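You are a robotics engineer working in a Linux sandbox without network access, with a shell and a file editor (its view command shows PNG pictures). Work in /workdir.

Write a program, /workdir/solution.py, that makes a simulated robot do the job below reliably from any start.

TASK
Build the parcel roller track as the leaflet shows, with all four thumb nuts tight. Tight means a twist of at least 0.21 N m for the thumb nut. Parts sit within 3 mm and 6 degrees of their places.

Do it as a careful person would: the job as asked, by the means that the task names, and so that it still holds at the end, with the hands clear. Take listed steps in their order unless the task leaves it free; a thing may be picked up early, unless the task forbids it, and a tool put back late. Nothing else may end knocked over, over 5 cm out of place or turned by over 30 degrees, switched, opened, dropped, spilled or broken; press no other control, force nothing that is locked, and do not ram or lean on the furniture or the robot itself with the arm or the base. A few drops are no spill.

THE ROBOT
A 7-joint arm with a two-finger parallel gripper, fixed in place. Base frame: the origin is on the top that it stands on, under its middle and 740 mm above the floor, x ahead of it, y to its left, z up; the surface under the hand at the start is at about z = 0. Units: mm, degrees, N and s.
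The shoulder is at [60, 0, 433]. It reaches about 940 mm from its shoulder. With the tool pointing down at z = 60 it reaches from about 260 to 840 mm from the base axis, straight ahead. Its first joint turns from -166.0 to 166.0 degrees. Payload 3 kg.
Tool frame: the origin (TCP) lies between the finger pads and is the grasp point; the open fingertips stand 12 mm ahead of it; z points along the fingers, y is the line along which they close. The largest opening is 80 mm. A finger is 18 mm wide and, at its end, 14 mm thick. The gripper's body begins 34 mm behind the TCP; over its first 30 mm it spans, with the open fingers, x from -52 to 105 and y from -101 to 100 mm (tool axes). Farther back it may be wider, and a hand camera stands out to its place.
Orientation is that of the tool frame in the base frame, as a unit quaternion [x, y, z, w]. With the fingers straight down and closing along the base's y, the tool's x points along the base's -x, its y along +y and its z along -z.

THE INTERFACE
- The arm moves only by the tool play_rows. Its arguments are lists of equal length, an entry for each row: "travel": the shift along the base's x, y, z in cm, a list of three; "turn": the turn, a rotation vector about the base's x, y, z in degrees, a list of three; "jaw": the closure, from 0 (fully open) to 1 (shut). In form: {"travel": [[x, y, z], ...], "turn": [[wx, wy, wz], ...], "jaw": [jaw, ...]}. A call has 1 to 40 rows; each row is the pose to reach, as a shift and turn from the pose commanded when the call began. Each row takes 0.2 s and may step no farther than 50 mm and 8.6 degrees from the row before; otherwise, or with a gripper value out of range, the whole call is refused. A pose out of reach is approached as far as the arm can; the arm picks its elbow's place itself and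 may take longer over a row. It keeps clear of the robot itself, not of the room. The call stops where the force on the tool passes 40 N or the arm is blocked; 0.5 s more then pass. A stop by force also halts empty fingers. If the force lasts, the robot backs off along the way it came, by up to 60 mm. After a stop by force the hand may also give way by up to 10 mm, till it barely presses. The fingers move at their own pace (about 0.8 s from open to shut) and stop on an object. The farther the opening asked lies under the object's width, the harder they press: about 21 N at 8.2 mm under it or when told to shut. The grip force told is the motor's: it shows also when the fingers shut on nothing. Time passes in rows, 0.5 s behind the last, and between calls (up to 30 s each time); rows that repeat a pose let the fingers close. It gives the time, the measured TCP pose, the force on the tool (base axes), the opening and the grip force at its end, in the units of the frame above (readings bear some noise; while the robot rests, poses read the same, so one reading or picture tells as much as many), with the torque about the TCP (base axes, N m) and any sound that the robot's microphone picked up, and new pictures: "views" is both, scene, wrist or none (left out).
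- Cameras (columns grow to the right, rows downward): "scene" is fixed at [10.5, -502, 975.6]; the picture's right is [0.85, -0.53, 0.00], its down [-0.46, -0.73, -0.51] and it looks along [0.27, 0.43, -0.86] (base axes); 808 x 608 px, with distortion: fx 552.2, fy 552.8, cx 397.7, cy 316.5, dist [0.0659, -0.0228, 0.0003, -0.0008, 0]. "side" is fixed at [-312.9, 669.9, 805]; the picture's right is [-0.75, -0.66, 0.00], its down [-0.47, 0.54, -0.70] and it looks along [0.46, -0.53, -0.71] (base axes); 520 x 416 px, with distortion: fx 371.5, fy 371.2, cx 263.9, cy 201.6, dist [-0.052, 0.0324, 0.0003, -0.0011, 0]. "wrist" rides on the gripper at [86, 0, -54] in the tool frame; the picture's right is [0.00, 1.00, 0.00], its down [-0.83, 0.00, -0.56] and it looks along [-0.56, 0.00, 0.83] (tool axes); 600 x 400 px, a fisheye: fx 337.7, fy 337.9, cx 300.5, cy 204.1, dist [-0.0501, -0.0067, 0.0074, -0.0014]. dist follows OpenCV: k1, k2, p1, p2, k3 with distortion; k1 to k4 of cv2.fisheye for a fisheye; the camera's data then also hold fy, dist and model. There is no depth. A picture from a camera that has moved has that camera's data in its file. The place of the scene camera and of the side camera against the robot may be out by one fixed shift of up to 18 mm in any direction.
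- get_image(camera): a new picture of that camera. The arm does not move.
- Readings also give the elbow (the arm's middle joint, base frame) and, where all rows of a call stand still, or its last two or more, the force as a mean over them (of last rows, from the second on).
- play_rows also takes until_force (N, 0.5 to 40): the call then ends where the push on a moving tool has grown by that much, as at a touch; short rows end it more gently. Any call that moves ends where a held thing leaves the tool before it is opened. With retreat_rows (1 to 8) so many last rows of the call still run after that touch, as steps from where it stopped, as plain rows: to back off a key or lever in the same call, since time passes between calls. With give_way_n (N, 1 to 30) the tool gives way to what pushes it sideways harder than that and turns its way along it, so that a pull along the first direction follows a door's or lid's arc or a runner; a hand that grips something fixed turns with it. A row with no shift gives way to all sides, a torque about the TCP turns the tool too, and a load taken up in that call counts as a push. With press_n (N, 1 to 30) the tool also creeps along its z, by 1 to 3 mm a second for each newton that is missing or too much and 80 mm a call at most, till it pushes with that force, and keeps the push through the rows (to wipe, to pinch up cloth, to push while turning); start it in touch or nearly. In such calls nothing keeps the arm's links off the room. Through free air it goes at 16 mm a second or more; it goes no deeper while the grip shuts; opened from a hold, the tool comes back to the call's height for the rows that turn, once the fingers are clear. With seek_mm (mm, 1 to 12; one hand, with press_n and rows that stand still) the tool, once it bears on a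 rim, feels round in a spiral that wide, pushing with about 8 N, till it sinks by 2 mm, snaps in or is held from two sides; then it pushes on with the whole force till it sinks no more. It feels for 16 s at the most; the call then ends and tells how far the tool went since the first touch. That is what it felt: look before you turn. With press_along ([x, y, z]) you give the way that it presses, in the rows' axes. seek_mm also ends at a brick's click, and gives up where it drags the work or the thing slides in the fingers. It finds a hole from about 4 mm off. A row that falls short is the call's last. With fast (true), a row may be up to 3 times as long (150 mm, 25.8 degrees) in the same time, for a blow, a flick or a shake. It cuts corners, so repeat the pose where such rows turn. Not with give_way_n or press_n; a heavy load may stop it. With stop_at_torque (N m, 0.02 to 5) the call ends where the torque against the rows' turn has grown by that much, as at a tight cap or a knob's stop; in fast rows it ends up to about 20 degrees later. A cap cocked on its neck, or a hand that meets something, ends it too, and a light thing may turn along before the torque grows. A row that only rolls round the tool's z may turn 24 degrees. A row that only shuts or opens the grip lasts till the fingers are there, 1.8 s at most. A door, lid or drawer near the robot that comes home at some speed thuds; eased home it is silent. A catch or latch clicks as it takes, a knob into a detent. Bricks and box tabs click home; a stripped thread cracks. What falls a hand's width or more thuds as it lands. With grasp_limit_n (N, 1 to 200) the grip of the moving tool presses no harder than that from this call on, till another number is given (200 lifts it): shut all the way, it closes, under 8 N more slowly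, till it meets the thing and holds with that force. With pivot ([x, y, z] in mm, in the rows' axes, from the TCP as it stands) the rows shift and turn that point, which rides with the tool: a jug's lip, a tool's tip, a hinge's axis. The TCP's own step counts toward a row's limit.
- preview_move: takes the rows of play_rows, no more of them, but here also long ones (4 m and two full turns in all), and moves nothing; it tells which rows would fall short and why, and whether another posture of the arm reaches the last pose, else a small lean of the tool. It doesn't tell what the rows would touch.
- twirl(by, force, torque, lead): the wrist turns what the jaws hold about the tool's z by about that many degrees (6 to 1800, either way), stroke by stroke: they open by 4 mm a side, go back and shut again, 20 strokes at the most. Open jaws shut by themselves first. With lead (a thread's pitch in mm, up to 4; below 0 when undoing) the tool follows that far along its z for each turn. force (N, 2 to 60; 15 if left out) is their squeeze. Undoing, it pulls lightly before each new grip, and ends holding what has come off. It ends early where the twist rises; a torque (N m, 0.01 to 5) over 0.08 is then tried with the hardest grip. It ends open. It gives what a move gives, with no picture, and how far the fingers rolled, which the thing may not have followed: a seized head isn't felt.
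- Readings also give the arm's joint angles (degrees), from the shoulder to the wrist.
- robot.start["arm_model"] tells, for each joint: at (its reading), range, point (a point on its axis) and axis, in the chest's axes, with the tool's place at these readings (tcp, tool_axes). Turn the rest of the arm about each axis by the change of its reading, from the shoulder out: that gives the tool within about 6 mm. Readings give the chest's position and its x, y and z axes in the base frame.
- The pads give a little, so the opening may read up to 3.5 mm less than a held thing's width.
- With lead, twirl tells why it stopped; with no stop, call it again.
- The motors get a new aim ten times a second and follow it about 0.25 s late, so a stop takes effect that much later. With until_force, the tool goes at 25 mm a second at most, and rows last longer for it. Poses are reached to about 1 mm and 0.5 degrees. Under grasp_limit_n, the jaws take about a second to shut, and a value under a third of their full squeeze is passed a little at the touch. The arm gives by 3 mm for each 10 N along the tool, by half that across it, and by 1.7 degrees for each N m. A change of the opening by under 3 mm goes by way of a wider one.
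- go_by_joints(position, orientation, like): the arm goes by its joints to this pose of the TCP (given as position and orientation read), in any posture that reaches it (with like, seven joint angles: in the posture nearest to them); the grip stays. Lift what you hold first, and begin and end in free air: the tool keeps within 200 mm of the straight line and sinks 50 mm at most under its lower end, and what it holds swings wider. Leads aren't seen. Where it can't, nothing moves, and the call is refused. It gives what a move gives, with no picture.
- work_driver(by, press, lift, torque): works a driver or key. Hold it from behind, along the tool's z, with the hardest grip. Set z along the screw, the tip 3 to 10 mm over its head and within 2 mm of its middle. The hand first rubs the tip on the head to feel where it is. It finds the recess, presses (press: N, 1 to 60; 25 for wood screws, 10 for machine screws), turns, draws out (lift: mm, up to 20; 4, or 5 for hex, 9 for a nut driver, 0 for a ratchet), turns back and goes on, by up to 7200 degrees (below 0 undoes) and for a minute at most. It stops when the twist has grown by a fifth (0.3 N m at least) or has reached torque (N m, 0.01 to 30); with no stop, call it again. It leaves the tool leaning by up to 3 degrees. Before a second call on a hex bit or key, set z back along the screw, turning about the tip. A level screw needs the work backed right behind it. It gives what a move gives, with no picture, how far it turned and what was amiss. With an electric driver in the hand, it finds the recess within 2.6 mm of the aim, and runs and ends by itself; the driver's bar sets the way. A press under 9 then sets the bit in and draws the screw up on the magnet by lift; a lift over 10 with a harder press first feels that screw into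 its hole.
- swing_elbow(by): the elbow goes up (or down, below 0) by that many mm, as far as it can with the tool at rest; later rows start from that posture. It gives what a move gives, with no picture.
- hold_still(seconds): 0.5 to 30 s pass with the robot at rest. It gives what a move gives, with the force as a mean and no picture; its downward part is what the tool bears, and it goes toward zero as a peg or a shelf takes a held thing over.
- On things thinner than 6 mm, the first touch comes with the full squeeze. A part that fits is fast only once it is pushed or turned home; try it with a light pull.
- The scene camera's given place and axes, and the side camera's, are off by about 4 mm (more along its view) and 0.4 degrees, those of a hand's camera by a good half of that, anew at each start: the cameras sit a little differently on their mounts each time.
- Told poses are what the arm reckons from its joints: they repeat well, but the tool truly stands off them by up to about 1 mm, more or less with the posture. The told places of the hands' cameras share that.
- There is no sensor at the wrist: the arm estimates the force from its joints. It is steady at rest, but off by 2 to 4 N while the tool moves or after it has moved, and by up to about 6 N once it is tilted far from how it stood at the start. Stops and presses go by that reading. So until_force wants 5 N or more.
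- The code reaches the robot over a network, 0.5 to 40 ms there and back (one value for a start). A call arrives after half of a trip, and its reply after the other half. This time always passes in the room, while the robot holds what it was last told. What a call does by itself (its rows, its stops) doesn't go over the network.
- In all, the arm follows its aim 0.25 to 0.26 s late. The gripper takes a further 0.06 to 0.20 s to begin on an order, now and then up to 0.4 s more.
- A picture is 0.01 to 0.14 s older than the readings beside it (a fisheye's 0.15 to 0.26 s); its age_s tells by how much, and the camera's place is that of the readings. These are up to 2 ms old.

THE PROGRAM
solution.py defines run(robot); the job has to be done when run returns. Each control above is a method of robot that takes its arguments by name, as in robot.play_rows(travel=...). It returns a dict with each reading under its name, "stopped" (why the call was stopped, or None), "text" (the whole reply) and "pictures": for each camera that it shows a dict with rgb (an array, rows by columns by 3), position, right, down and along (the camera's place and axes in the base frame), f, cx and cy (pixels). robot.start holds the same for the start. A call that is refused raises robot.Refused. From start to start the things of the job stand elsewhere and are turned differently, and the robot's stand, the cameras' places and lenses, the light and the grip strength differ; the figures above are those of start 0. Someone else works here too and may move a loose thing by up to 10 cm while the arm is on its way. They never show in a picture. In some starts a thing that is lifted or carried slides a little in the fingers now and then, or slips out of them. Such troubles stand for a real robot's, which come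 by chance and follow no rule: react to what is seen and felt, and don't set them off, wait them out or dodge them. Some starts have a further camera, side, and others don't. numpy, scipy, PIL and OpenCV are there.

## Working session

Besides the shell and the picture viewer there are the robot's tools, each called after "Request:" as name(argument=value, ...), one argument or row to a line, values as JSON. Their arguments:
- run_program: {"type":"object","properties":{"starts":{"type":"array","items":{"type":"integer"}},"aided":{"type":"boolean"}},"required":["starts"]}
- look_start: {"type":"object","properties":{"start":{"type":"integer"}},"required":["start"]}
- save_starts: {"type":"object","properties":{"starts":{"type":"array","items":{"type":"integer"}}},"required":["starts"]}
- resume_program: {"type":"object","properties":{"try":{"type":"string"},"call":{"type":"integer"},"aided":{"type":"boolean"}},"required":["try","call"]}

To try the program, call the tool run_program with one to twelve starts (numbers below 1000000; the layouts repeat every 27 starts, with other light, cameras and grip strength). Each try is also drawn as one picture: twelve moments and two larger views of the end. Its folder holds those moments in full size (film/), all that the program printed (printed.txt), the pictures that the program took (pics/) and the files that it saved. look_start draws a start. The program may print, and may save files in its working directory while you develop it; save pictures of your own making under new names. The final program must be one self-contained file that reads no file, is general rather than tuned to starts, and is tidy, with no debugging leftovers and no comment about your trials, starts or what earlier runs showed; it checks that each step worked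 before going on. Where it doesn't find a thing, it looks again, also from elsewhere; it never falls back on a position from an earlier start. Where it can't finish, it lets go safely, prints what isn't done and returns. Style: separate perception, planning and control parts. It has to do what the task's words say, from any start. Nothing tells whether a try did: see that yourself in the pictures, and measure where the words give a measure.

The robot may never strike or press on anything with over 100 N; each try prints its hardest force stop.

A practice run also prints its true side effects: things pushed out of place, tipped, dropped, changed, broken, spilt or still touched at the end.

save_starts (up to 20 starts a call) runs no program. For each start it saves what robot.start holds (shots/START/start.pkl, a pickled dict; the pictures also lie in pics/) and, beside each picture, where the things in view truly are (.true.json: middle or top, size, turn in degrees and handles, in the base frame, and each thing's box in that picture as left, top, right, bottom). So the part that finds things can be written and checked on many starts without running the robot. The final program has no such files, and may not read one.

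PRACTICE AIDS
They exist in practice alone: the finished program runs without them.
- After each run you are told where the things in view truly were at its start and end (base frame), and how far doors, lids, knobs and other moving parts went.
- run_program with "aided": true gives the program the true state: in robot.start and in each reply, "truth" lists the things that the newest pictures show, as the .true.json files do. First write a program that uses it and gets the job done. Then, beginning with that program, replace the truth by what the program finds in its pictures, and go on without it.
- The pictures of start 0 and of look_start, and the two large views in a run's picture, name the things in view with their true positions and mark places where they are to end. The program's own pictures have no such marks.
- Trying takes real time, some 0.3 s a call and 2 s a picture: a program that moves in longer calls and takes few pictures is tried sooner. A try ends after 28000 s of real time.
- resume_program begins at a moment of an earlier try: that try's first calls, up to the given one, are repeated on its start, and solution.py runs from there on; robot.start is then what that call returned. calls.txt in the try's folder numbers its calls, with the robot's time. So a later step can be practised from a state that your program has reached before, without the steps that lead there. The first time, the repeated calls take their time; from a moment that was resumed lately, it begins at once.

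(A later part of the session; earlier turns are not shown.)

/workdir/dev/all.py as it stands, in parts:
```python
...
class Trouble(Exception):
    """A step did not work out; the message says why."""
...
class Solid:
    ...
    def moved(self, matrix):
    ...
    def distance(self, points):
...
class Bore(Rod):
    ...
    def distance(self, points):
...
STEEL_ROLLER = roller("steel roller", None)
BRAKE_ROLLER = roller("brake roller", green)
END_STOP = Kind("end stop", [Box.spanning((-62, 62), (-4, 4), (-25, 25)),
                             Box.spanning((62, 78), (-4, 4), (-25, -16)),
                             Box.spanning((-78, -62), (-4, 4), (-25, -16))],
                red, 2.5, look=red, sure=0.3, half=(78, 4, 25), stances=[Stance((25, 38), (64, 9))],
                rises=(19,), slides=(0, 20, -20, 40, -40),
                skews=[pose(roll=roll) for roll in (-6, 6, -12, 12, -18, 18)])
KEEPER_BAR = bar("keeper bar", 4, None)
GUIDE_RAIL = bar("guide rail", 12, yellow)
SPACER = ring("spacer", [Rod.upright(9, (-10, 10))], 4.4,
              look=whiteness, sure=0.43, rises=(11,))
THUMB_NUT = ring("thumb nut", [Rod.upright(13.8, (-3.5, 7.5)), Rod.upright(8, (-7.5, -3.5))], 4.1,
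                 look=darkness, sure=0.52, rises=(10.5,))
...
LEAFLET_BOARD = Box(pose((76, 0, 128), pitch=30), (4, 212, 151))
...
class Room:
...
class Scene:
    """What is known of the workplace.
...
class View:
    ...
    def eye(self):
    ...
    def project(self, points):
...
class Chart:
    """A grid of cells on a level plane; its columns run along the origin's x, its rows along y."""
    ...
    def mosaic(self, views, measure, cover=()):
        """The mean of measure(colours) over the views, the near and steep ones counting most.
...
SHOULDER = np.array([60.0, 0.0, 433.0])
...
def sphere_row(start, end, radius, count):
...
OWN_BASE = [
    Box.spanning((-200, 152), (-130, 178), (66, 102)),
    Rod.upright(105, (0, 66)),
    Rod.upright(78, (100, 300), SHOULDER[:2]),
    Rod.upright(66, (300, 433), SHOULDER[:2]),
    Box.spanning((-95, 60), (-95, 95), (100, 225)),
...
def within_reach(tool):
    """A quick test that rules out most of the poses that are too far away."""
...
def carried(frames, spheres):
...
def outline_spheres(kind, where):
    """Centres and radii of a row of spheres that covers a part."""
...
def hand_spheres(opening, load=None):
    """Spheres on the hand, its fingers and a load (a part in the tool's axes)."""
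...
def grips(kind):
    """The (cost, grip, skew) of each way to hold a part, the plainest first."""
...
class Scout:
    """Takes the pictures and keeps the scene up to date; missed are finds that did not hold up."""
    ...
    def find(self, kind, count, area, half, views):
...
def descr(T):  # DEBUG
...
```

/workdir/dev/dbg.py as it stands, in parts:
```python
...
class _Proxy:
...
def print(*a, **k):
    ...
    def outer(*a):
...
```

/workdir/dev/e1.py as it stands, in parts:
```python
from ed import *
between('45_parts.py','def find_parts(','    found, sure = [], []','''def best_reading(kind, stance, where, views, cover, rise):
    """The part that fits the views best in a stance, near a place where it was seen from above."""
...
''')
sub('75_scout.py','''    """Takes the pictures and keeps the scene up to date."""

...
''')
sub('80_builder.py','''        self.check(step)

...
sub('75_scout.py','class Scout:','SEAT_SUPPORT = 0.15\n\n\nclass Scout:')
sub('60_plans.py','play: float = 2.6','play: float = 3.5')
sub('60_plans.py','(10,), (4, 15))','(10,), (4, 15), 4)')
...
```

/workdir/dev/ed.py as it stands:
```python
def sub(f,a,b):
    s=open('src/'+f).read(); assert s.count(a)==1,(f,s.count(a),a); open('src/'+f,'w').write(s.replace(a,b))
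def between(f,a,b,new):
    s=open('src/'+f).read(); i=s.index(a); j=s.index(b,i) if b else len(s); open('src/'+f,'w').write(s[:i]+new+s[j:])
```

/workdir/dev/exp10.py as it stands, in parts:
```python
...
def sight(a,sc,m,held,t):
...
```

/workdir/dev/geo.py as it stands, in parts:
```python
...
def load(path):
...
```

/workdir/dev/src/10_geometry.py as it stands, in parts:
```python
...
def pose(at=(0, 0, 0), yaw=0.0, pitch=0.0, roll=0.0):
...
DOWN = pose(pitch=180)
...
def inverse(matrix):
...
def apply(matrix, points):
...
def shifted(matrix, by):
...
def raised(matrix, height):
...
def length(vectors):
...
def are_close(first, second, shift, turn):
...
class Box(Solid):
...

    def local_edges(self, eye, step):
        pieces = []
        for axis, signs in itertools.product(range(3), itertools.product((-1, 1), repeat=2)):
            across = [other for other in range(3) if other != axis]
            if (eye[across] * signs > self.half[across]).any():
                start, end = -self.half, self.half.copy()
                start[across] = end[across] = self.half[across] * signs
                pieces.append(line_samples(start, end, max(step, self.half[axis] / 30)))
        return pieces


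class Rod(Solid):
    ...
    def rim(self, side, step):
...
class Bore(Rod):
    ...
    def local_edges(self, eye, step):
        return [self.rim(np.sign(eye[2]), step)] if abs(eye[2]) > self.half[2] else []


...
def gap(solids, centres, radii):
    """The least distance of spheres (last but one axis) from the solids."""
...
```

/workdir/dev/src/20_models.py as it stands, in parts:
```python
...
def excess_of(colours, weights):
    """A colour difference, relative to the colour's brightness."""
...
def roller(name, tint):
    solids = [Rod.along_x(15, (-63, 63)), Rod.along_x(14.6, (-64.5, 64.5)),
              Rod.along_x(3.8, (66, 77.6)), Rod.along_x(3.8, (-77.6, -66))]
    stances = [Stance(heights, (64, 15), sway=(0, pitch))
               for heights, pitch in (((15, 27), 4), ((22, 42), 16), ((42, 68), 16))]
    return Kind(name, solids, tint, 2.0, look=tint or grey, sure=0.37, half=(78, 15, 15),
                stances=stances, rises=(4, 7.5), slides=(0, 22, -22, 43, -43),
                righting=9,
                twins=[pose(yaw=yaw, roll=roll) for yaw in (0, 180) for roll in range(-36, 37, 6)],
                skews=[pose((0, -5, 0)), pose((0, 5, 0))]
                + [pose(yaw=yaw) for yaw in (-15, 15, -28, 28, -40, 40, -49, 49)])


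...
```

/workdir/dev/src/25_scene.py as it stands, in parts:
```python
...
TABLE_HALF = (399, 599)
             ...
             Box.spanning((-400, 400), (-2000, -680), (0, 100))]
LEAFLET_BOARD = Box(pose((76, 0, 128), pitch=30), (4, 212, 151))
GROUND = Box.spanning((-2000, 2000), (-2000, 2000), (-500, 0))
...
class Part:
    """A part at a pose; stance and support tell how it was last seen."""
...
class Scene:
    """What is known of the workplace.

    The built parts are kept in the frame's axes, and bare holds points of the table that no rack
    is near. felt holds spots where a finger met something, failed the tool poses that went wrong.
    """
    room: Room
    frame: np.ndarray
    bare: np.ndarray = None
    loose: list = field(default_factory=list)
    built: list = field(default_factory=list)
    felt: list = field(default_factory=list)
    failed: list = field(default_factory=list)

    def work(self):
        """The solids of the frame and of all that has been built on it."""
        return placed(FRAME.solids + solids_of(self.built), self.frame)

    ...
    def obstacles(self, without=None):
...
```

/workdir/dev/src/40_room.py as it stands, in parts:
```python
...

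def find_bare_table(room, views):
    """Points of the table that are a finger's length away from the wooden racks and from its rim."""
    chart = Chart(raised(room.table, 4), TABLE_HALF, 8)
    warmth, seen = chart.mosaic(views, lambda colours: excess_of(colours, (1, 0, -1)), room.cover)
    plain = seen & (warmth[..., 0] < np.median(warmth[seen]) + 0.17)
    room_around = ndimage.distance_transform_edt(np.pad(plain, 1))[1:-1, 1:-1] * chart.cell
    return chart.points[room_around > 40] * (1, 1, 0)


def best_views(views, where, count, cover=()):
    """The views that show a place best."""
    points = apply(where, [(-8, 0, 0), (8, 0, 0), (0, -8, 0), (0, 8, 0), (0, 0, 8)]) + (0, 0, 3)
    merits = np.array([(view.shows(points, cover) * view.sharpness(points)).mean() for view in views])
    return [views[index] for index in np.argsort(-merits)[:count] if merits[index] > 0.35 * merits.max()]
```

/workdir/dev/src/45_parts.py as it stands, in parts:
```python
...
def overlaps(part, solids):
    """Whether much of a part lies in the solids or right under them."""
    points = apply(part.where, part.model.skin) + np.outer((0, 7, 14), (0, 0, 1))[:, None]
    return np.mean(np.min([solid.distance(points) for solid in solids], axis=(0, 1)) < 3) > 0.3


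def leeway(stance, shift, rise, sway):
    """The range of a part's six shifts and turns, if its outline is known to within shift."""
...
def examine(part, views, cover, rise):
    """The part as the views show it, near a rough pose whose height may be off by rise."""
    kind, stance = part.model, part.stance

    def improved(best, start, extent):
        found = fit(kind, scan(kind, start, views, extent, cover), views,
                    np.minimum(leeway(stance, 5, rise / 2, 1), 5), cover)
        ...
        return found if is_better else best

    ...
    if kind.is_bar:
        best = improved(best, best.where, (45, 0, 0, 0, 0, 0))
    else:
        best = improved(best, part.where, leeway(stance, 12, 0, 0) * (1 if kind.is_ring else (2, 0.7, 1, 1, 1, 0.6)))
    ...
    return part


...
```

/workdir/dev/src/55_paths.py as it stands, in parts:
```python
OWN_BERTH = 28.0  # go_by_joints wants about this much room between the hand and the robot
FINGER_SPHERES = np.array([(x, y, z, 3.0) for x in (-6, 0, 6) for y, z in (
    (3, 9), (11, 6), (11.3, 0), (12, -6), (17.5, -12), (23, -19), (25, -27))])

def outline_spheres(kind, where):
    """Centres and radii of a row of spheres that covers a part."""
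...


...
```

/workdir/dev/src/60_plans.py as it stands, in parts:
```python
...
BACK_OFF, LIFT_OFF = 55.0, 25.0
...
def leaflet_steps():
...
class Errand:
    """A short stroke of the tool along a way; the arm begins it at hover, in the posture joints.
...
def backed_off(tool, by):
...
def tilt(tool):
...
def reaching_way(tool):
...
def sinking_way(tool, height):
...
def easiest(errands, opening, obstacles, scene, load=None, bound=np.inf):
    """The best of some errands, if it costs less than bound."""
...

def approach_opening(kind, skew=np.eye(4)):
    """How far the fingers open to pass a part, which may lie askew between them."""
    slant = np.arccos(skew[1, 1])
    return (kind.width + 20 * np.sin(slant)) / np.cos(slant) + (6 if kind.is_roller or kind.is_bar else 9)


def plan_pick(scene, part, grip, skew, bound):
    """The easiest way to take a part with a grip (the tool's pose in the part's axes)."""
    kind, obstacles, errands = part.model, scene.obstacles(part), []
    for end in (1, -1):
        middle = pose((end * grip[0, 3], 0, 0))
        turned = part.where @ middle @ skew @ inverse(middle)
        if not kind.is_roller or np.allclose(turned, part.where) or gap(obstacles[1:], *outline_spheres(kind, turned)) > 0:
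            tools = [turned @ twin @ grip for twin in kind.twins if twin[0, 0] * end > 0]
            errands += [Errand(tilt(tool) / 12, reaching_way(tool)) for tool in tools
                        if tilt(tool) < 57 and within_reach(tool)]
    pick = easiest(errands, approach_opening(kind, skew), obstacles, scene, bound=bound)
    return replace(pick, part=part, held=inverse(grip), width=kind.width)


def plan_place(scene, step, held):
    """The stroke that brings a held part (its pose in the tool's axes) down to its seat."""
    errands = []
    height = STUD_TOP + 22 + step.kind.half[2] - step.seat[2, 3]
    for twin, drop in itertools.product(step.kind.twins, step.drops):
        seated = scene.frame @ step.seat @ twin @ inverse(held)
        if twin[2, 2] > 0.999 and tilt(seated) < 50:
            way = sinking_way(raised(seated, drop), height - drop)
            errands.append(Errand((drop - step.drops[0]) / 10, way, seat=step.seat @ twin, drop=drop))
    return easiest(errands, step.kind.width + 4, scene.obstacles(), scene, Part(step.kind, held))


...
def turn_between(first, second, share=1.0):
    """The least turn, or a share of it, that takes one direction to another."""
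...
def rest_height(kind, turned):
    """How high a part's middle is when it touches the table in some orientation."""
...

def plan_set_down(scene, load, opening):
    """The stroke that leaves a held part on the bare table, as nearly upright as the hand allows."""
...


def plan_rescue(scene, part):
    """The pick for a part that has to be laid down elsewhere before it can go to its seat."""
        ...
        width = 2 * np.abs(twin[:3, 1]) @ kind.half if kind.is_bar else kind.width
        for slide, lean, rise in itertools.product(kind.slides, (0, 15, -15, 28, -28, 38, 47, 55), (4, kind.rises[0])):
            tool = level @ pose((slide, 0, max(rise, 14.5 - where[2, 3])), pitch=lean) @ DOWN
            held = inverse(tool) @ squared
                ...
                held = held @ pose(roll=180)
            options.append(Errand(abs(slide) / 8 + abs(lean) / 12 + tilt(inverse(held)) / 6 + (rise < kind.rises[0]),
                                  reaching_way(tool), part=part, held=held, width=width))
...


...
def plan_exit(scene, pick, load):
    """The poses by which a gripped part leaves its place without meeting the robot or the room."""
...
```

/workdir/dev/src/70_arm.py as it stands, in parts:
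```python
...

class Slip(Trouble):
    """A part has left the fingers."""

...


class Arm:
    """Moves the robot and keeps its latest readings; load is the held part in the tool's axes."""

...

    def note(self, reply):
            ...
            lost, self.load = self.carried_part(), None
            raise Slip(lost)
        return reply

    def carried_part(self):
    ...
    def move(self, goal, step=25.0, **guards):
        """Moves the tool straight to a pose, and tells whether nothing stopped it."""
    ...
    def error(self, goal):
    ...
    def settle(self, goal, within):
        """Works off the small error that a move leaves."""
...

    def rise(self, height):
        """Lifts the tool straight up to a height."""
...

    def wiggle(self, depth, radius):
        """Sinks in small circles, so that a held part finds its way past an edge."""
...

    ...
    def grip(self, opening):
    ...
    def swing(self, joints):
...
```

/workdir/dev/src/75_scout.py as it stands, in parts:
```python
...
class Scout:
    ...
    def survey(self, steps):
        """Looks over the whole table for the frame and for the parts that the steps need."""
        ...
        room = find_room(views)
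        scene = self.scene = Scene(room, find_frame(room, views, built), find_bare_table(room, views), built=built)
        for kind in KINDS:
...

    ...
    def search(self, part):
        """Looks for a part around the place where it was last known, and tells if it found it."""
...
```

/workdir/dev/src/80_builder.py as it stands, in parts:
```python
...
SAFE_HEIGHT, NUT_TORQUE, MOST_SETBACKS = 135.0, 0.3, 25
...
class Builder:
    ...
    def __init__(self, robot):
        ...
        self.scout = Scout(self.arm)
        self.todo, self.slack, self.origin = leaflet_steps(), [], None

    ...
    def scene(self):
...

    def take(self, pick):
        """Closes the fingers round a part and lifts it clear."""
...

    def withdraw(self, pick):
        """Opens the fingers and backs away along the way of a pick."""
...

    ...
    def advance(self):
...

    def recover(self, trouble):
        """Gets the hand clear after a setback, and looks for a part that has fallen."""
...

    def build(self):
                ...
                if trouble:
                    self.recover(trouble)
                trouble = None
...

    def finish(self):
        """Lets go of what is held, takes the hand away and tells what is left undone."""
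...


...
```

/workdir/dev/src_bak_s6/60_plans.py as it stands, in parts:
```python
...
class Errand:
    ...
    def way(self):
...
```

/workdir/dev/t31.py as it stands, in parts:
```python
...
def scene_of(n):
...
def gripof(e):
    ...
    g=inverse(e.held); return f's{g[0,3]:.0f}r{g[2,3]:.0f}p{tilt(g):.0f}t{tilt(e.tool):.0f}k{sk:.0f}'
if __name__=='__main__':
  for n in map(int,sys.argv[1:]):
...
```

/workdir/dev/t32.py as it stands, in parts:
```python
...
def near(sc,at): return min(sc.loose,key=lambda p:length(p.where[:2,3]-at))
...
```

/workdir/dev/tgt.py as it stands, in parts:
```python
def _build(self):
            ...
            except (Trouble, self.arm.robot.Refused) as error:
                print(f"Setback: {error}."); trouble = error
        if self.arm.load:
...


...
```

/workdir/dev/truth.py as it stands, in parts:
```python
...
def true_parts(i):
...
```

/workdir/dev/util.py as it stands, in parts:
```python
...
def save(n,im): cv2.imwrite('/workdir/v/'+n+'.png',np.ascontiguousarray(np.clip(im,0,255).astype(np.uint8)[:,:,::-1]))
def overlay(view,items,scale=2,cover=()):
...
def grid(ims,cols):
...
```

View /workdir/v/a.png

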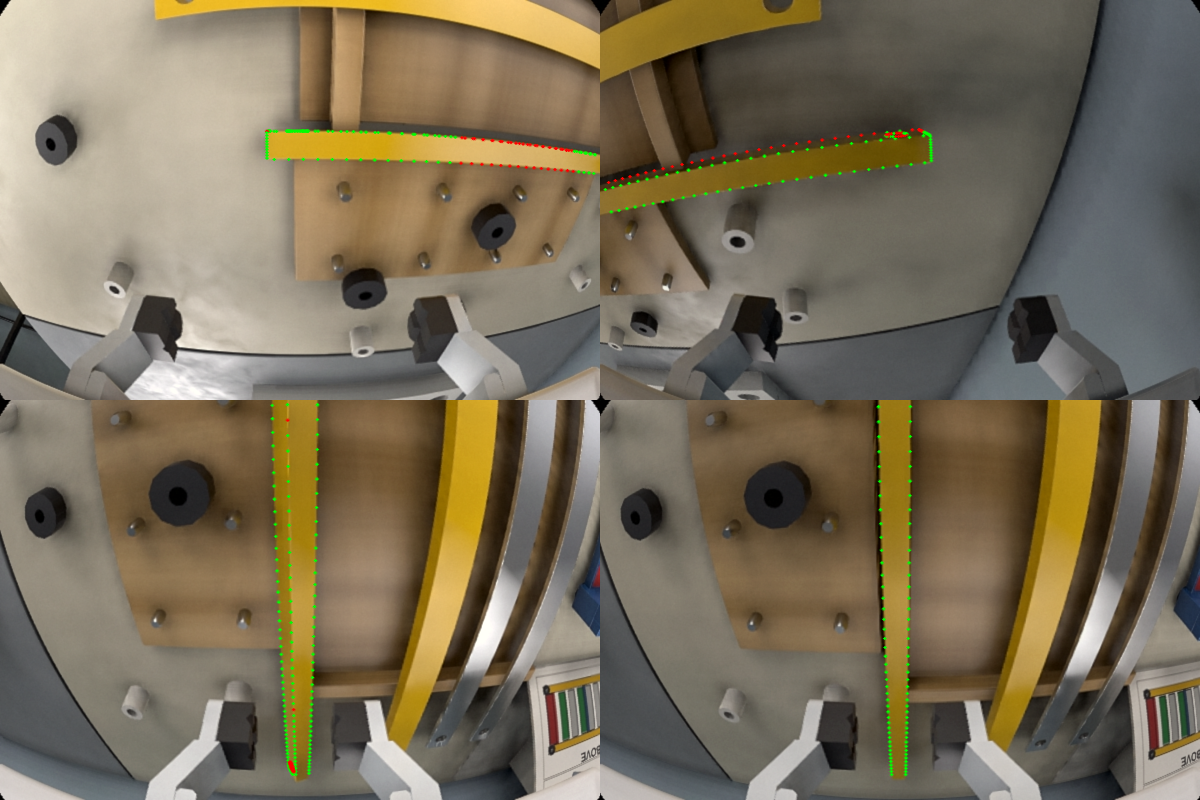

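```bash
cd /workdir/dev; export OMP_NUM_THREADS=1; cat > e2.py <<'EOF'
from ed import *
# grazing rims
sub('10_geometry.py','''    def local_edges(self, eye, step):
        radius, pieces = self.half[0], []
        for side in (-1, 1):
            points, directions = self.rim(side, step)
            seen = (eye[2] * side > self.half[2]) | (points[:, :2] @ eye[:2] > radius ** 2)
''','''    def shows_end(self, side, eye):
        """Whether an end faces the eye, at more than a grazing angle."""
        return eye[2] * side - self.half[2] > 0.12 * length(eye[:2])

    def local_edges(self, eye, step):
        radius, pieces = self.half[0], []
        for side in (-1, 1):
            points, directions = self.rim(side, step)
            seen = self.shows_end(side, eye) | (points[:, :2] @ eye[:2] > radius ** 2)
''')
sub('10_geometry.py','''        return [self.rim(np.sign(eye[2]), step)] if abs(eye[2]) > self.half[2] else []''',
'''        return [self.rim(side, step) for side in (-1, 1) if self.shows_end(side, eye)]''')
sub('45_parts.py','''    points = apply(part.where, part.model.skin) + np.outer((0, 7, 14), (0, 0, 1))[:, None]
''','''    points = apply(part.where, part.model.skin * (1, 1, 0))
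    points = points + np.outer((0, 7, 14), (0, 0, 1))[:, None]
''')
sub('45_parts.py','''        best = improved(best, best.where, (45, 0, 0, 0, 0, 0))
''','''        best = improved(best, part.where, leeway(stance, 3, 0, 0))
        best = improved(best, best.where, (45, 0, 0, 0, 0, 0))
''')
# snug grips, leaflet
sub('20_models.py','skews=[pose((0, -5, 0)), pose((0, 5, 0))]','skews=[pose((0, -1.5, 0)), pose((0, 1.5, 0))]')
sub('25_scene.py','pose((76, 0, 128), pitch=30)','pose((77.7, 0, 126.6), pitch=30)')
between('60_plans.py','def approach_opening(','def plan_place(','''def approach_opening(kind, skew=np.eye(4)):
    """How far the fingers open to pass a part, which may lie askew or off-centre between them."""
    slant = np.arccos(skew[1, 1])
    spare = 2.5 if skew[1, 3] else 6 if kind.is_roller or kind.is_bar else 9
    return (kind.width + 20 * np.sin(slant)) / np.cos(slant) + spare


def can_turn(scene, part, turned):
    """Whether the closing fingers can give a part another pose; a roller needs room to swing."""
    if not part.model.is_roller or are_close(part.where, turned, 3, 1):
        return True
    centres, radii = outline_spheres(part.model, turned)
    return (gap(scene.obstacles(part)[1:], centres, radii) > 0
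            and scene.racks.query(centres[:, :2])[0].min() > radii[0])


def plan_pick(scene, part, grip, skew, bound):
    """The easiest way to take a part with a grip (the tool's pose in the part's axes)."""
    kind, errands = part.model, []
    for end in (1, -1):
        middle = pose((end * grip[0, 3], 0, 0))
        turned = part.where @ middle @ skew @ inverse(middle)
        if can_turn(scene, part, turned):
            tools = [turned @ twin @ grip for twin in kind.twins if twin[0, 0] * end > 0]
            errands += [Errand(tilt(tool) / 12, reaching_way(tool)) for tool in tools
                        if tilt(tool) < 57 and within_reach(tool)]
    pick = easiest(errands, approach_opening(kind, skew), scene.obstacles(part), scene, bound=bound)
    return replace(pick, part=part, held=inverse(grip), width=kind.width)


''')
# racks
sub('25_scene.py','''    The built parts are kept in the frame's axes, and bare holds points of the table that no rack
    is near. felt holds spots where a finger met something, failed the tool poses that went wrong.
''','''    The built parts are kept in the frame's axes, and racks holds the points that are not bare
    table. felt holds spots where a finger met something, failed the tool poses that went wrong.
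''')
sub('25_scene.py','    bare: np.ndarray = None\n','    racks: spatial.cKDTree\n')
between('40_room.py','def find_bare_table(','def best_views(','''def find_racks(room, views):
    """The points of the table that are wooden racks, lie out of sight or are on its rim."""
    chart = Chart(raised(room.table, 4), TABLE_HALF, 8)
    warmth, seen = chart.mosaic(views, lambda colours: excess_of(colours, (1, 0, -1)), room.cover)
    bare = seen & (warmth[..., 0] < np.median(warmth[seen]) + 0.17)
    return spatial.cKDTree(chart.points[~np.pad(bare[1:-1, 1:-1], 1)][:, :2])


''')
sub('75_scout.py','find_bare_table(room, views)','find_racks(room, views)')
between('60_plans.py','def plan_set_down(','def plan_rescue(','''def free_places(scene, kind):
    """Some poses on the bare table, within easy reach, that leave room for a part and the fingers."""
    cells = Chart(scene.room.table, TABLE_HALF, 12).points.reshape(-1, 3)
    things = scene.things() + OWN_BASE + scene.room.furniture
    free = cells[(scene.racks.query(cells[:, :2])[0] > 40) & (gap(things, cells[:, None] + (0, 0, 30), 0) > 42)]
    spots = free[np.argsort(np.abs(length(free - SHOULDER * (1, 1, 0)) - 470))][::3]
    places, index = [], spatial.cKDTree(free)
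    for yaw in range(0, 360, 15 if kind.is_bar else 30):
        body = apply(pose(yaw=yaw), np.vstack([kind.skin, kind.ends * 1.07]) * (1, 1, 0))
        fitting = spots[index.query(spots[:, None] + body)[0].max(axis=1) < 9]
        places += [pose(spot, yaw) for spot in fitting[:120:8]]
    return places


def plan_set_down(scene, load, opening):
    """The stroke that leaves a held part on the bare table, as nearly upright as the hand allows."""
    kind, errands, places = load.model, [], free_places(scene, load.model)
    upright = inverse(load.where)
    for slant in np.arange(0, min(kind.righting, tilt(upright)) + 1, 9):
        lean = turn_between(upright[:3, 2], DOWN[:3, 2], slant / max(tilt(upright), 1))
        height = rest_height(kind, lean)
        for place, drop in itertools.product(places, (0, 10, 20, 32) if slant else (0, 6)):
            tool = raised(place, height + drop) @ lean @ upright
            errands.append(Errand(slant / 8 + drop / 4, sinking_way(tool, 85)))
    return easiest(errands, opening, scene.obstacles(), scene, load)


''')
sub('60_plans.py','''        for slide, lean, rise in itertools.product(kind.slides, (0, 15, -15, 28, -28, 38, 47, 55), (4, kind.rises[0])):
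''','''        rises = (np.abs(twin[:3, 2]) @ kind.half + 2 if kind.is_bar else kind.rises[0], 4)
        for slide, lean, rise in itertools.product(kind.slides, (0, 15, -15, 28, -28, 38, 47, 55), rises):
''')
sub('60_plans.py','(rise < kind.rises[0]),','(rise < rises[0]),')
# arm
between('70_arm.py','class Slip(','class Arm:','''class Loss(Trouble):
    """A part is no longer in the fingers, and has to be looked for."""

    def __init__(self, part, how):
        super().__init__(f"the {part.model.name} {how}")
        self.part = part


''')
sub('70_arm.py','raise Slip(lost)','raise Loss(lost, "slipped out of the fingers")')
between('70_arm.py','    def rise(','    def wiggle(','''    def lift(self, goal):
        """Moves the tool up to a pose; a load that holds it back is let go."""
        if not self.move(goal, 14):
            part = self.load and self.carried_part()
            self.grip(self.opening + 6)
            self.move(backed_off(self.tool, 20), 5)
            raise Loss(part, "does not come free") if part else Trouble("the hand is caught")

    def rise(self, height):
        """Lifts the tool straight up to a height."""
        if self.tool[2, 3] < height - 1:
            self.lift(raised(self.tool, height - self.tool[2, 3]))

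''')
between('80_builder.py','    def take(','    def withdraw(','''    def straddle(self, pick):
        """Lowers the open fingers round a part, and returns how far they stay from the pick.

        Where they meet something, they feel for a way a little to either side.
        """
        arm, height = self.arm, BACK_OFF
        arm.move(pick.way[0])
        for side in (0, 2, -2):
            tool = pick.tool @ pose((0, side, 0))
            arm.move(backed_off(tool, height))
            if arm.move(tool, 5, until_force=10) and arm.error(tool) < 3:
                arm.settle(tool, 0.9)
            miss = (inverse(arm.tool) @ tool)[:3, 3]
            print("   miss", miss)  # DEBUG
            if length(miss[:2]) < 2.5 and miss[2] < 4.2:
                return miss
            height = min(miss[2] + 10, BACK_OFF)
        tips = [arm.tool @ pose((0, side * (pick.opening / 2 + 5), 10)) for side in (-1, 1)]
        self.scene.felt += [Box(tip, (0, 0, 0)) for tip in tips]
        self.withdraw(pick)
        raise Trouble(f"something was in the way of the fingers at the {pick.part.model.name}")

    def take(self, pick):
        """Closes the fingers round a part and lifts it clear."""
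        arm, part = self.arm, pick.part
        self.scene.failed.append(pick.tool)
        miss = self.straddle(pick)
        arm.grip(0)
        print("   gap", arm.opening)  # DEBUG
        if not max(pick.width - 4.5, 1.5) < arm.opening < pick.opening - 1.5:
            self.withdraw(pick)
            raise Trouble(f"the fingers missed the {part.model.name}")
        self.scene.loose.remove(part)
        self.origin, arm.held_at = pick, pick.width
        arm.load = Part(part.model, shifted(pick.held, miss * (1, 0, 1)))
        for tool in plan_exit(self.scene, pick, arm.load):
            arm.lift(tool)
        self.scene.felt, self.scene.failed = [], []

''')
between('80_builder.py','    def recover(','    def finish(','''    def recover(self):
        """Gets the hand clear after a setback, and looks for a part that has been lost."""
        if not self.arm.load:
            self.arm.grip(self.arm.opening + 4)
        self.arm.rise(SAFE_HEIGHT)
        lost, self.lost = self.lost, None
        if lost and not self.scout.search(lost):
            self.scout.survey(self.todo)

    def build(self):
        is_upset, setbacks = False, 0
        while (self.todo or self.slack) and setbacks < MOST_SETBACKS:
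            try:
                if is_upset:
                    self.recover()
                is_upset = False
                self.advance()
            except (Trouble, self.arm.robot.Refused) as error:
                print(f"Setback: {error}.")
                self.lost = error.part if isinstance(error, Loss) else self.lost
                is_upset, setbacks = True, setbacks + 1

''')
sub('80_builder.py','self.todo, self.slack, self.origin = leaflet_steps(), [], None','self.todo, self.slack, self.origin, self.lost = leaflet_steps(), [], None, None')
EOF
python3 e2.py; sed -i 's/self.recover(trouble)/self.recover()/; s/print(f"Setback: {error}."); trouble = error/print(f"Setback: {error}."); trouble = error; self.lost = getattr(error, "part", self.lost)/' tgt.py; sed -i 's/find_bare_table/find_racks/' t31.py t32.py; cat t27b.py; cat lib.py
```

```text
from rec import *
import sys
R=pickle.load(open('rooms2.pkl','rb'))
STOCK={GUIDE_RAIL:2,KEEPER_BAR:2,BRAKE_ROLLER:2,STEEL_ROLLER:5,END_STOP:1,THUMB_NUT:4,SPACER:4}
for arg in sys.argv[1:]:
    if arg.isdigit():
        n=int(arg); _,vs=survey(n); sc=Scene(Room(*R[n][:2]),R[n][2])
    else:
        r=Rec(arg); n=int(arg.split('start')[1]); vs=next(r.calls('find_parts'))[1][4]; s=r.dec(r.states[min(k for k in r.states if k)])[0]; sc=Scene(s.room,s.frame)
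    tp=true_parts(n%27); t=time.time(); out=[]; S=Scout(None); S.scene=sc
    for k,c in STOCK.items():
        ps=S.find(k,c,sc.room.table,TABLE_HALF,vs); sc.loose+=ps; o=[]
        for p in ps:
            d=min([length(p.where[:3,3]-q.where[:3,3]) for q in tp if q.model is k]+[99])
            o.append(f'{p.support*100:.0f}'+(f'*{d:.0f}' if 4<d<40 else '?' if d>=40 and not k.is_ring else '')+('' if p.stance is k.stances[0] else f'S{k.stances.index(p.stance)}'))
        out.append(','.join(o)+(' MISSING' if len(ps)<c else ''))
    print(arg,' | '.join(out),round(time.time()-t),flush=True)
import glob as _g
exec(compile(''.join(open(f).read() for f in sorted(_g.glob('/workdir/dev/src/*.py'))),'/workdir/dev/all.py','exec'))
open('/workdir/dev/all.py','w').write(''.join(open(f).read() for f in sorted(_g.glob('/workdir/dev/src/*.py'))))
np.set_printoptions(precision=2,suppress=True,linewidth=160)
```

```bash
cd /workdir/dev; export OMP_NUM_THREADS=1; sed -i 's/Scene(Room(\*R\[n\]\[:2\]),R\[n\]\[2\])/Scene(Room(*R[n][:2]),R[n][2],None)/; s/Scene(s.room,s.frame)/Scene(s.room,s.frame,None)/' t27b.py; (python3 t27b.py $(seq 54 68) > o1.txt 2>&1 &); python3 t27b.py 037_start23 037_start24 037_start26 037_start2 $(seq 69 80) > o2.txt 2>&1; sleep 5; cat o1.txt o2.txt
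```

```text
54 58,55 | 65,64 | 42,42 | 49,47,45,44,40*5 | 39 | 70,68,66,66 | 62,53,51,46 20
55 68,66 | 65,63 | 43,42 | 57,54,54,52,48*6 | 51 | 74,72,70,68 | 68,62,59,57 19
56 52,51 | 54,50 | 50*5,48 | 50,48,47,45,44 | 45*5 | 65,61,61,58 | 63,51,49,46 15
57 58,56 | 61,58 | 56,49 | 56,52,51,51,46 | 40 | 73,72,71,70 | 66,59,59,55 14
58 61,56 | 68,64 | 50,42 | 52,52,52,51,50 | 49 | 68,67,67,66 | 65,55,55,51 14
59 64,59 | 76,73 | 53,52 | 57,56,55,52,52 | 42 | 75,73,72,67 | 62,60,54,54 13
60 60,54*7 | 60*9,58*9 | 51*4,42 | 55,51,51,51,51 | 48 | 71,70,70,69 | 59,59,58,56 14
61 59,51 | 63,59 | 45,44 | 56,54,53,53,48 | 48 | 71,70,66,66 | 65,60,55,54 14
62 64,56 | 64,64 | 43,42 | 58,56,55,50,48 | 42 | 71,69,66,61 | 60,57,56,53 16
63 59,59 | 63,59 | 51,50 | 53,50,48,47,47*6 | 45 | 70,69,68,66 | 59,56,56,54 15
64 62,57 | 59,57 | 51,43 | 56,51,49,48,47 | 44 | 68,64,64,61 | 63,61,59,54 15
65 55,52 | 61,59 | 49,46 | 49,46,43,43,39*9 | 36 | 63,62,61,57 | 60,59,48,46 14
66 65,64 | 65,65 | 53,53 | 56,53,51,49,46*4 | 47 | 72,71,70,69 | 61,57,54,50 15
67 71,64 | 69,68 | 58,54 | 62,61,60,60,53 | 47 | 75,75,72,71 | 61,61,60,56 15
68 63,52 | 66,63 | 46,44 | 44,42,42,40*8,40*5 | 38 | 62,60,57,56 | 58S3,54S3,46,43 30
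037_start23 58,52 | 62,58 | 42,41 | 54,53,53,50,49 | 42 | 66,62,60,57 | 59,58,53,50S2 25
037_start24 69,63 | 67,64 | 54,49 | 60,56,55,55,48 | 50 | 76,74,70,56S1 | 70,69,61,59 19
037_start26 53,51S1 | 63,61 | 51,50 | 55,53,53,52,51 | 44 | 72,70,69,69 | 62,58,54,54 17
037_start2 58,49 | 58,57 | 51*6,51 | 53,49,49,48,47 | 43 | 70,64,62,61 | 69,56,49,45 15
69 68,62 | 66,65 | 48*6,44 | 56,55,55,53,52 | 51 | 72,71,69,67 | 62,58,58,58 14
70 61,59 | 67,64 | 51,45 | 55,54,54,52,52 | 43 | 68,68,64,64 | 60,55,54,53 13
71 51,49 | 64,59 | 43,43 | 45,44*5,44,43*4,42 | 37 | 63,62,60,58 | 54,51,48,46 13
72 70,57 | 68,67 | 54,48 | 57,55,54,54,52 | 49 | 73,71,69,69 | 66,58,53,53 15
73 55,50 | 59,57 | 46,44 | 48,45,45,44,40 | 36 | 62,60,60,60 | 51,49,45,43 15
74 64,55 | 57,55 | 50,46 | 58,56*4,55,52*4,49 | 44*5 | 66,65,64,64 | 56,54,52,52 15
75 59,59 | 64,63 | 53,51 | 57,57,55,53,51*4 | 45 | 73,73,59,58 | 64,59,58,53 15
76 51,50 | 60,55 | 44,41 | 48,47,45,45*5,40 | 39 | 59,58,57,55 | 51*4,48,47,47 15
77 66,57 | 75,73 | 51,44 | 64,61,59,54,44*7 | 47 | 70,68,68,63 | 67*4,60,57,44S1 18
78 71,62 | 65,64 | 48,45 | 55,54,53,53,50 | 43 | 68,67,67,51S1 | 69,65,60,60 32
79 64,52 | 60,60 | 43,40 | 54,53,53,51,47 | 46 | 68,67,66,64 | 67,64,63,54 14
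80 55S1,53 | 60,58 | 48,44 | 48,48,48,47,40 | 38 | 68,67,66,59 | 53,52,52,52 17
```

```bash
cd /workdir/dev; export OMP_NUM_THREADS=1; (python3 t31.py 2 8 13 26 24 > o1.txt 2>&1 &); cat > t55.py <<'EOF'
from rec import *
R=pickle.load(open('rooms2.pkl','rb'))
n=68;_,vs=survey(n); sc=Scene(Room(*R[n][:2]),R[n][2],None); S=Scout(None); S.scene=sc
STOCK={GUIDE_RAIL:2,KEEPER_BAR:2,BRAKE_ROLLER:2,STEEL_ROLLER:5,END_STOP:1,THUMB_NUT:4,SPACER:4}
for k,c in STOCK.items(): sc.loose+=S.find(k,c,sc.room.table,TABLE_HALF,vs)
print([descr(p.where).round() for p in sc.loose if p.model is SPACER]); print([p.where[:3,3] for p in true_parts(14) if p.model is SPACER]); print([(w[:3,3].round(),si,s) for nm,w,si,s in pickle.load(open('inv68.pkl','rb')) if nm=='spacer'])
def crop(v,p,s=40):
    im=overlay(v,[(p.model,p.where)],4); im0=overlay(v,[],4); u=(v.project(p.where[:3,3])*4).astype(int); o=[]
    for x in (im0,im):
        x=np.pad(x,((200,200),(200,200),(0,0))); o.append(x[u[1]+200-100:u[1]+200+100,u[0]+200-100:u[0]+200+100])
    return np.vstack(o)
save('a',grid([crop(v,p) for p in sc.loose if p.model is SPACER for v in best_views(vs,p.where,2,sc.room.cover)],8))
EOF
python3 t55.py; python3 t31.py 4 11 23 5; cat o1.txt
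```

```text
[array([ 386., -167.,   18.,    0.,    1.,    1.]), array([ 332., -156.,   18.,    0.,    2.,   -1.]), array([ 194., -157.,   11.,    0.,   -0.,   -0.]), array([ 274., -254.,   12.,    0.,    0.,    0.])]
[array([ 334., -156.,   18.]), array([ 194., -157.,   10.]), array([ 274., -255.,   10.])]
[(array([ 386., -167.,   18.]), 3, 0.5757708979245971), (array([ 332., -155.,   18.]), 0, 0.5404259157140798), (array([ 194., -157.,   11.]), 1, 0.46277675687469194), (array([ 274., -254.,   12.]), 0, 0.4269814905930232)]
4 1 1 8 21s0r8p12t22k0 9 9 8 4 6 5 1 1 5 3 6 2 1/120(2) 1/120(2) 4/120(6) 3/120(3) 10s
11 1 1 4 9 9 8 20s-43r7p12t13k0 5 9 8 1 1 7 7 5 2 1/120(2) 1/120(2) 7/90(7) 5/120(4) 12s
23 1 1 4 10 9 9 9 5 10 32s-0r6p0t16k10 1 1 6 [spacer [ 216. -221.    8.] rescue 14 down 5 plain 1] 4 3 1/120(2) 1/120(2) 6/120(6) 4/120(4) 20s
5 1 2 4 10 9 9 9 6 15 5 1 1 12 7 13 3 1/120(2) 1/120(2) 11/30(21) 6/120(5) 24s
2 7 39s0r8p0t13k0 8 21s0r8p0t30k0 7 11 12 6 9 8 2 2 10 4 6 2 1/120(2) 1/120(2) 8/60(9) 4/120(5) 18s
8 1 1 5 5 9 7 53s-43r7p24t38k0 4 7 10 2 3 7 4 4 2 1/120(2) 1/120(2) 5/120(6) 12/120(3) 14s
13 1 2 3 43s0r8p12t13k15 9 9 8 8 5 5 1 1 5 4 3 2 1/120(2) 1/120(2) 6/120(6) 4/120(4) 22s
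26 4 6 5 10 12 12 10 5 13 14 4 1 4 1 9 [guide rail [ 411. -347.   15.] rescue 15 down 14 plain 1] 4/120(5) 1/120(2) 4/120(5) 1/120(2) 14s
24 1 1 4 11 9 9 7 15s0r19p12t22k18 5 16s22r4p0t12k10 2 3 6 3 1 2 1/120(2) 3/120(2) 7/120(5) 6/120(2) 17s
```

View /workdir/v/a.png

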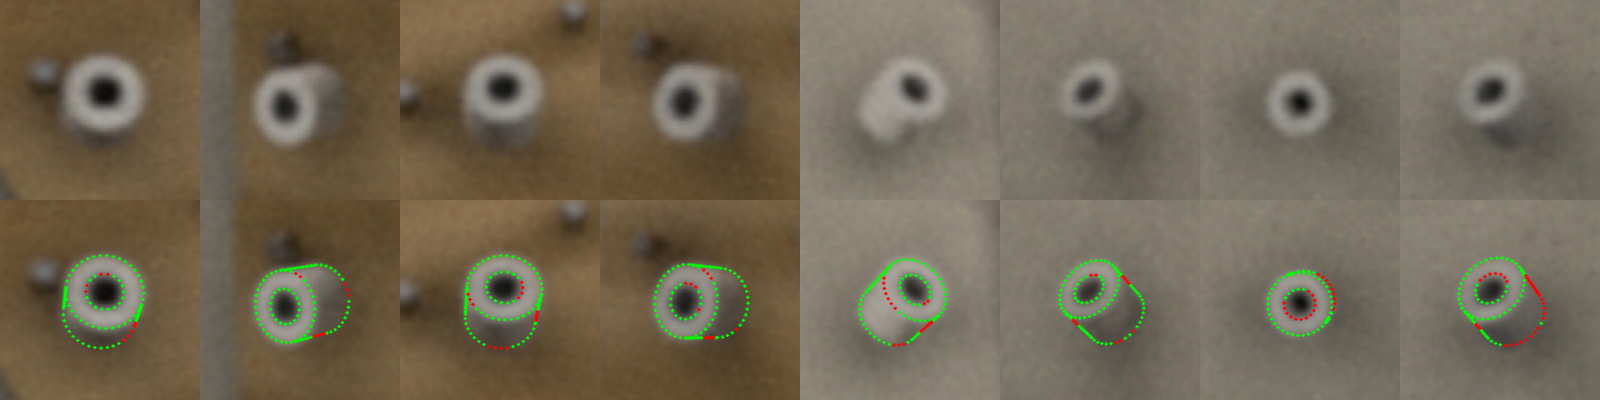

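```bash
cd /workdir/dev; export OMP_NUM_THREADS=1; cat > t56.py <<'EOF'
from t31 import *
def report(sc,e):
    H=hand_spheres(e.opening); ob=sc.obstacles(e.part); W=np.array(e.way); C=carried(W,H)
    out=[]
    for i,s in enumerate(ob):
        d=s.distance(C)-H[:,3]
        if d.min()<6: k=np.unravel_index(d.argmin(),d.shape); out.append(f'o{i}:{d.min():.1f}(w{k[0]} {H[k[1],:3].round()})')
    return ' '.join(out)
if __name__=='__main__':
  for L,at in ((2,(438,267)),(13,None),(8,(385,772))):
    sc=scene_of(54+L); st=leaflet_steps()[0]
    ps=[p for p in sc.loose if p.model.is_roller]
    p=min(ps,key=lambda p:length(p.where[:2,3]-at)) if at else min(ps,key=lambda p:LEAFLET_BOARD.moved(sc.room.leaflet).distance(p.where[:3,3]))
    sc.loose=[q for q in sc.loose if q is p or not q.model.is_roller]
    print(L,descr(p.where),'leaflet',descr(inverse(sc.room.leaflet)@p.where),'frame',descr(inverse(sc.frame)@p.where),'racks',sc.racks.query(outline_spheres(p.model,p.where)[0][:,:2])[0].round())
    res=[]
    for c,g,sk in grips(p.model):
        if c>40: break
        e=plan_pick(sc,p,g,sk,45-c)
        if e.cost<np.inf: res.append((e.cost+c,c,e,sk,g))
    for tot,c,e,sk,g in sorted(res,key=lambda r:r[0])[:6]: print('  ',round(tot),round(c),gripof(e),descr(sk)[[1,3]],round(e.opening),report(sc,e),e.joints.round())
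EOF
python3 t56.py
```

```text
2 [438.   267.    15.    87.42  -3.59   0.01] leaflet [-48.57 122.56   9.55  87.48  -3.58   0.1 ] frame [-113.64  133.47   15.    178.21   -3.59    0.01] racks [60. 59. 58. 57. 55. 54.]
   28 10 s22r8p0t13k0 [-1.5  0. ] 32 o5:0.9(w4 [  0. -82. -53.]) o7:-1.9(w4 [  6.  41. -27.]) o12:5.7(w4 [  0.  38. -78.]) [ 52.  31. -12. 146.   1.  -7. -46.]
   28 6 s22r8p0t13k0 [0. 0.] 36 o5:2.2(w4 [  0. -82. -53.]) o7:-2.7(w4 [  6.  41. -19.]) o12:5.6(w4 [  0.  38. -78.]) [ 53.  31. -12. 146.   2.  -7. -46.]
   28 10 s-22r8p0t13k0 [-1.5  0. ] 32 o5:0.9(w4 [  0.  82. -53.]) o7:-1.9(w4 [ -6. -41. -27.]) o12:5.7(w4 [  0. -38. -78.]) [ 56.  32.  -6. 142.  49.  -5.  94.]
   28 6 s-22r8p0t13k0 [0. 0.] 36 o5:2.2(w4 [  0.  82. -53.]) o7:-2.7(w4 [ -6. -41. -19.]) o12:5.6(w4 [  0. -38. -78.]) [ 56.  32.  -6. 141.  51.  -5.  92.]
   30 7 s22r4p0t13k0 [-1.5  0. ] 32 o0:4.1(w4 [ 6. 19.  9.]) o5:-1.4(w4 [  0. -82. -53.]) o7:-2.3(w4 [  6.  41. -27.]) o12:5.5(w4 [  0.  38. -78.]) [ 52.  31. -11. 146.   1.  -7. -46.]
   30 4 s0r8p0t13k0 [0. 0.] 36 o0:5.8(w4 [ 6. 21.  9.]) o5:2.4(w4 [  0. -82. -53.]) o7:-3.6(w4 [  6.  43. -27.]) [ 50.  30. -11. 149.   2.  -9. -48.]
13 [621.    -8.    15.    54.61  -0.29  -0.  ] leaflet [-42.24  88.89   9.14  99.76  -0.25  -0.26] frame [ -89.92  160.69   15.   -169.04   -0.29   -0.  ] racks [40. 45. 49. 53. 57. 61.]
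   25 17 s22r4p12t14k40 [  0. -40.] 62 o0:2.6(w4 [ 6. 34.  9.]) o5:0.8(w4 [  0. -82. -53.]) o7:0.3(w4 [  0.  82. -53.]) o12:0.4(w4 [  0.  76. -78.]) [  8.  38.  -5. 129.   1.   0. -12.]
   26 20 s22r8p12t14k40 [  0. -40.] 62 o5:2.9(w4 [  0. -82. -53.]) o7:3.8(w4 [  0.  82. -53.]) o12:0.3(w4 [  0.  76. -78.]) [  8.  37.  -6. 129.   3.   1. -14.]
   32 12 s0r8p24t24k15 [ 0. 15.] 42 o5:-2.0(w4 [  0. -82. -53.]) o7:0.0(w4 [  0.  82. -53.]) [  7.  40.  -1. 114. -39.  38. -29.]
   32 20 s43r8p24t25k28 [  0. -28.] 51 o5:-0.6(w4 [  0. -82. -53.]) o7:1.0(w4 [  0.  82. -53.]) [-10.  41.  10. 132.  -2. -17. -29.]
   33 12 s0r7p24t24k15 [ 0. 15.] 42 o5:-2.0(w4 [  0.  82. -53.]) o7:0.0(w4 [  0. -82. -53.]) [ 58.  60. -49. 114.  35.  37. 103.]
   34 9 s43r8p0t12k0 [0. 0.] 36 o5:4.3(w4 [  0. -82. -53.]) o7:-3.5(w4 [  0.  82. -53.]) [ 18.  39. -13. 124.  -0.   9. -46.]
8 [385.   772.    15.   155.26  -0.71  -0.01] leaflet [-100.28  526.42    9.05  155.16   -0.35   -0.17] frame [-507.98   89.4    15.   -116.55   -0.71   -0.01] racks [58. 48. 49. 59. 50. 40.]
   47 14 s-43r7p24t38k0 [1.5 0. ] 32 o0:-2.6(w4 [ 6. 27.  6.]) o27:-2.3(w4 [  0.  41. -53.]) o29:0.2(w4 [  0.  62. -53.]) [  56.   70.    7.   64.   50.   29. -146.]
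   47 14 s43r7p24t38k0 [1.5 0. ] 32 o0:-2.6(w4 [ -6. -27.   6.]) o27:-2.3(w4 [  0. -41. -53.]) o29:0.2(w4 [  0. -62. -53.]) [56. 70.  7. 64. 50. 29. 34.]
```

```bash
cd /workdir/dev; export OMP_NUM_THREADS=1; cat > e3.py <<'EOF'
from ed import *
between('40_room.py','def find_racks(','def best_views(','''def find_racks(room, views):
    """The points of the table that are covered by the wooden racks or lie out of sight."""
    chart = Chart(raised(room.table, 4), np.subtract(TABLE_HALF, 15), 8)
    warmth, seen = chart.mosaic(views, lambda colours: excess_of(colours, (1, 0, -1)), room.cover)
    bare = seen & (warmth[..., 0] < np.median(warmth[seen]) + 0.17)
    return spatial.cKDTree(chart.points[~bare][:, :2])


''')
sub('60_plans.py','Chart(scene.room.table, TABLE_HALF, 12)','Chart(scene.room.table, np.subtract(TABLE_HALF, 50), 12)')
between('55_paths.py','FINGER_SPHERES =','def outline_spheres(','''FINGER_SPHERES = np.vstack([np.vstack([(x, 3, 9, 3), (x, 11, 6, 3), sphere_row((x, 11.3, 0), (x, 23.6, -30), 3, 7)])
                            for x in (-6, 0, 6)])


''')
EOF
python3 e3.py; python3 t56.py
```

```text
2 [438.   267.    15.    87.42  -3.59   0.01] leaflet [-48.57 122.56   9.55  87.48  -3.58   0.1 ] frame [-113.64  133.47   15.    178.21   -3.59    0.01] racks [51. 50. 49. 48. 46. 45.]
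   15 8 s0r8p0t13k0 [-1.5  0. ] 32 o5:1.1(w4 [  0. -82. -53.]) o7:-0.0(w4 [  6.  40. -30.]) [ 49.  30. -11. 148.   0.  -9. -47.]
   17 10 s22r8p0t13k0 [-1.5  0. ] 32 o5:0.9(w4 [  0. -82. -53.]) o7:0.7(w4 [  6.  38. -25.]) o12:5.7(w4 [  0.  38. -78.]) [ 52.  31. -12. 146.   1.  -7. -46.]
   18 10 s-22r8p0t13k0 [-1.5  0. ] 32 o5:0.9(w4 [  0.  82. -53.]) o7:0.7(w4 [ -6. -38. -25.]) o12:5.7(w4 [  0. -38. -78.]) [ 56.  32.  -6. 142.  49.  -5.  94.]
   20 8 s0r8p12t15k0 [-1.5  0. ] 32 o0:5.8(w4 [-6. 19.  9.]) o5:0.2(w4 [  0. -82. -53.]) o7:-0.6(w4 [ -6.  40. -30.]) [ 72.  33. -28. 143.   2.   6. -40.]
   20 8 s-0r8p12t15k0 [-1.5  0. ] 32 o0:5.8(w4 [  6. -19.   9.]) o5:0.2(w4 [  0.  82. -53.]) o7:-0.6(w4 [  6. -40. -30.]) [  32.   29.    2.  138.  -59.   17. -174.]
   24 14 s43r8p12t20k0 [-1.5  0. ] 32 o5:0.1(w4 [  0. -82. -53.]) o7:0.7(w4 [  0.  62. -53.]) o12:0.8(w4 [  0.  38. -78.]) [ 28.  33.   8. 147.  -3. -19. -52.]
13 [621.    -8.    15.    54.61  -0.29  -0.  ] leaflet [-42.24  88.89   9.14  99.76  -0.25  -0.26] frame [ -89.92  160.69   15.   -169.04   -0.29   -0.  ] racks [31. 36. 40. 44. 48. 52.]
   25 17 s22r4p12t14k40 [  0. -40.] 62 o0:2.6(w4 [ 6. 34.  9.]) o5:0.8(w4 [  0. -82. -53.]) o7:0.3(w4 [  0.  82. -53.]) o12:0.4(w4 [  0.  76. -78.]) [  8.  38.  -5. 129.   1.   0. -12.]
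   26 20 s22r8p12t14k40 [  0. -40.] 62 o5:2.9(w4 [  0. -82. -53.]) o7:3.8(w4 [  0.  82. -53.]) o12:0.3(w4 [  0.  76. -78.]) [  8.  37.  -6. 129.   3.   1. -14.]
   32 12 s0r8p24t24k15 [ 0. 15.] 42 o5:-2.0(w4 [  0. -82. -53.]) o7:0.0(w4 [  0.  82. -53.]) [  7.  40.  -1. 114. -39.  38. -29.]
   32 20 s43r8p24t25k28 [  0. -28.] 51 o5:-0.6(w4 [  0. -82. -53.]) o7:1.0(w4 [  0.  82. -53.]) [-10.  41.  10. 132.  -2. -17. -29.]
   33 12 s0r7p24t24k15 [ 0. 15.] 42 o5:-2.0(w4 [  0.  82. -53.]) o7:0.0(w4 [  0. -82. -53.]) [ 58.  60. -49. 114.  35.  37. 103.]
   34 9 s43r8p0t12k0 [0. 0.] 36 o5:4.3(w4 [  0. -82. -53.]) o7:-3.5(w4 [  0.  82. -53.]) [ 18.  39. -13. 124.  -0.   9. -46.]
8 [385.   772.    15.   155.26  -0.71  -0.01] leaflet [-100.28  526.42    9.05  155.16   -0.35   -0.17] frame [-507.98   89.4    15.   -116.55   -0.71   -0.01] racks [60. 49. 50. 60. 71. 81.]
   47 14 s-43r7p24t38k0 [1.5 0. ] 32 o0:-2.6(w4 [ 6. 27.  6.]) o27:-2.3(w4 [  0.  41. -53.]) o29:0.2(w4 [  0.  62. -53.]) [  56.   70.    7.   64.   50.   29. -146.]
   47 14 s43r7p24t38k0 [1.5 0. ] 32 o0:-2.6(w4 [ -6. -27.   6.]) o27:-2.3(w4 [  0. -41. -53.]) o29:0.2(w4 [  0. -62. -53.]) [56. 70.  7. 64. 50. 29. 34.]
```

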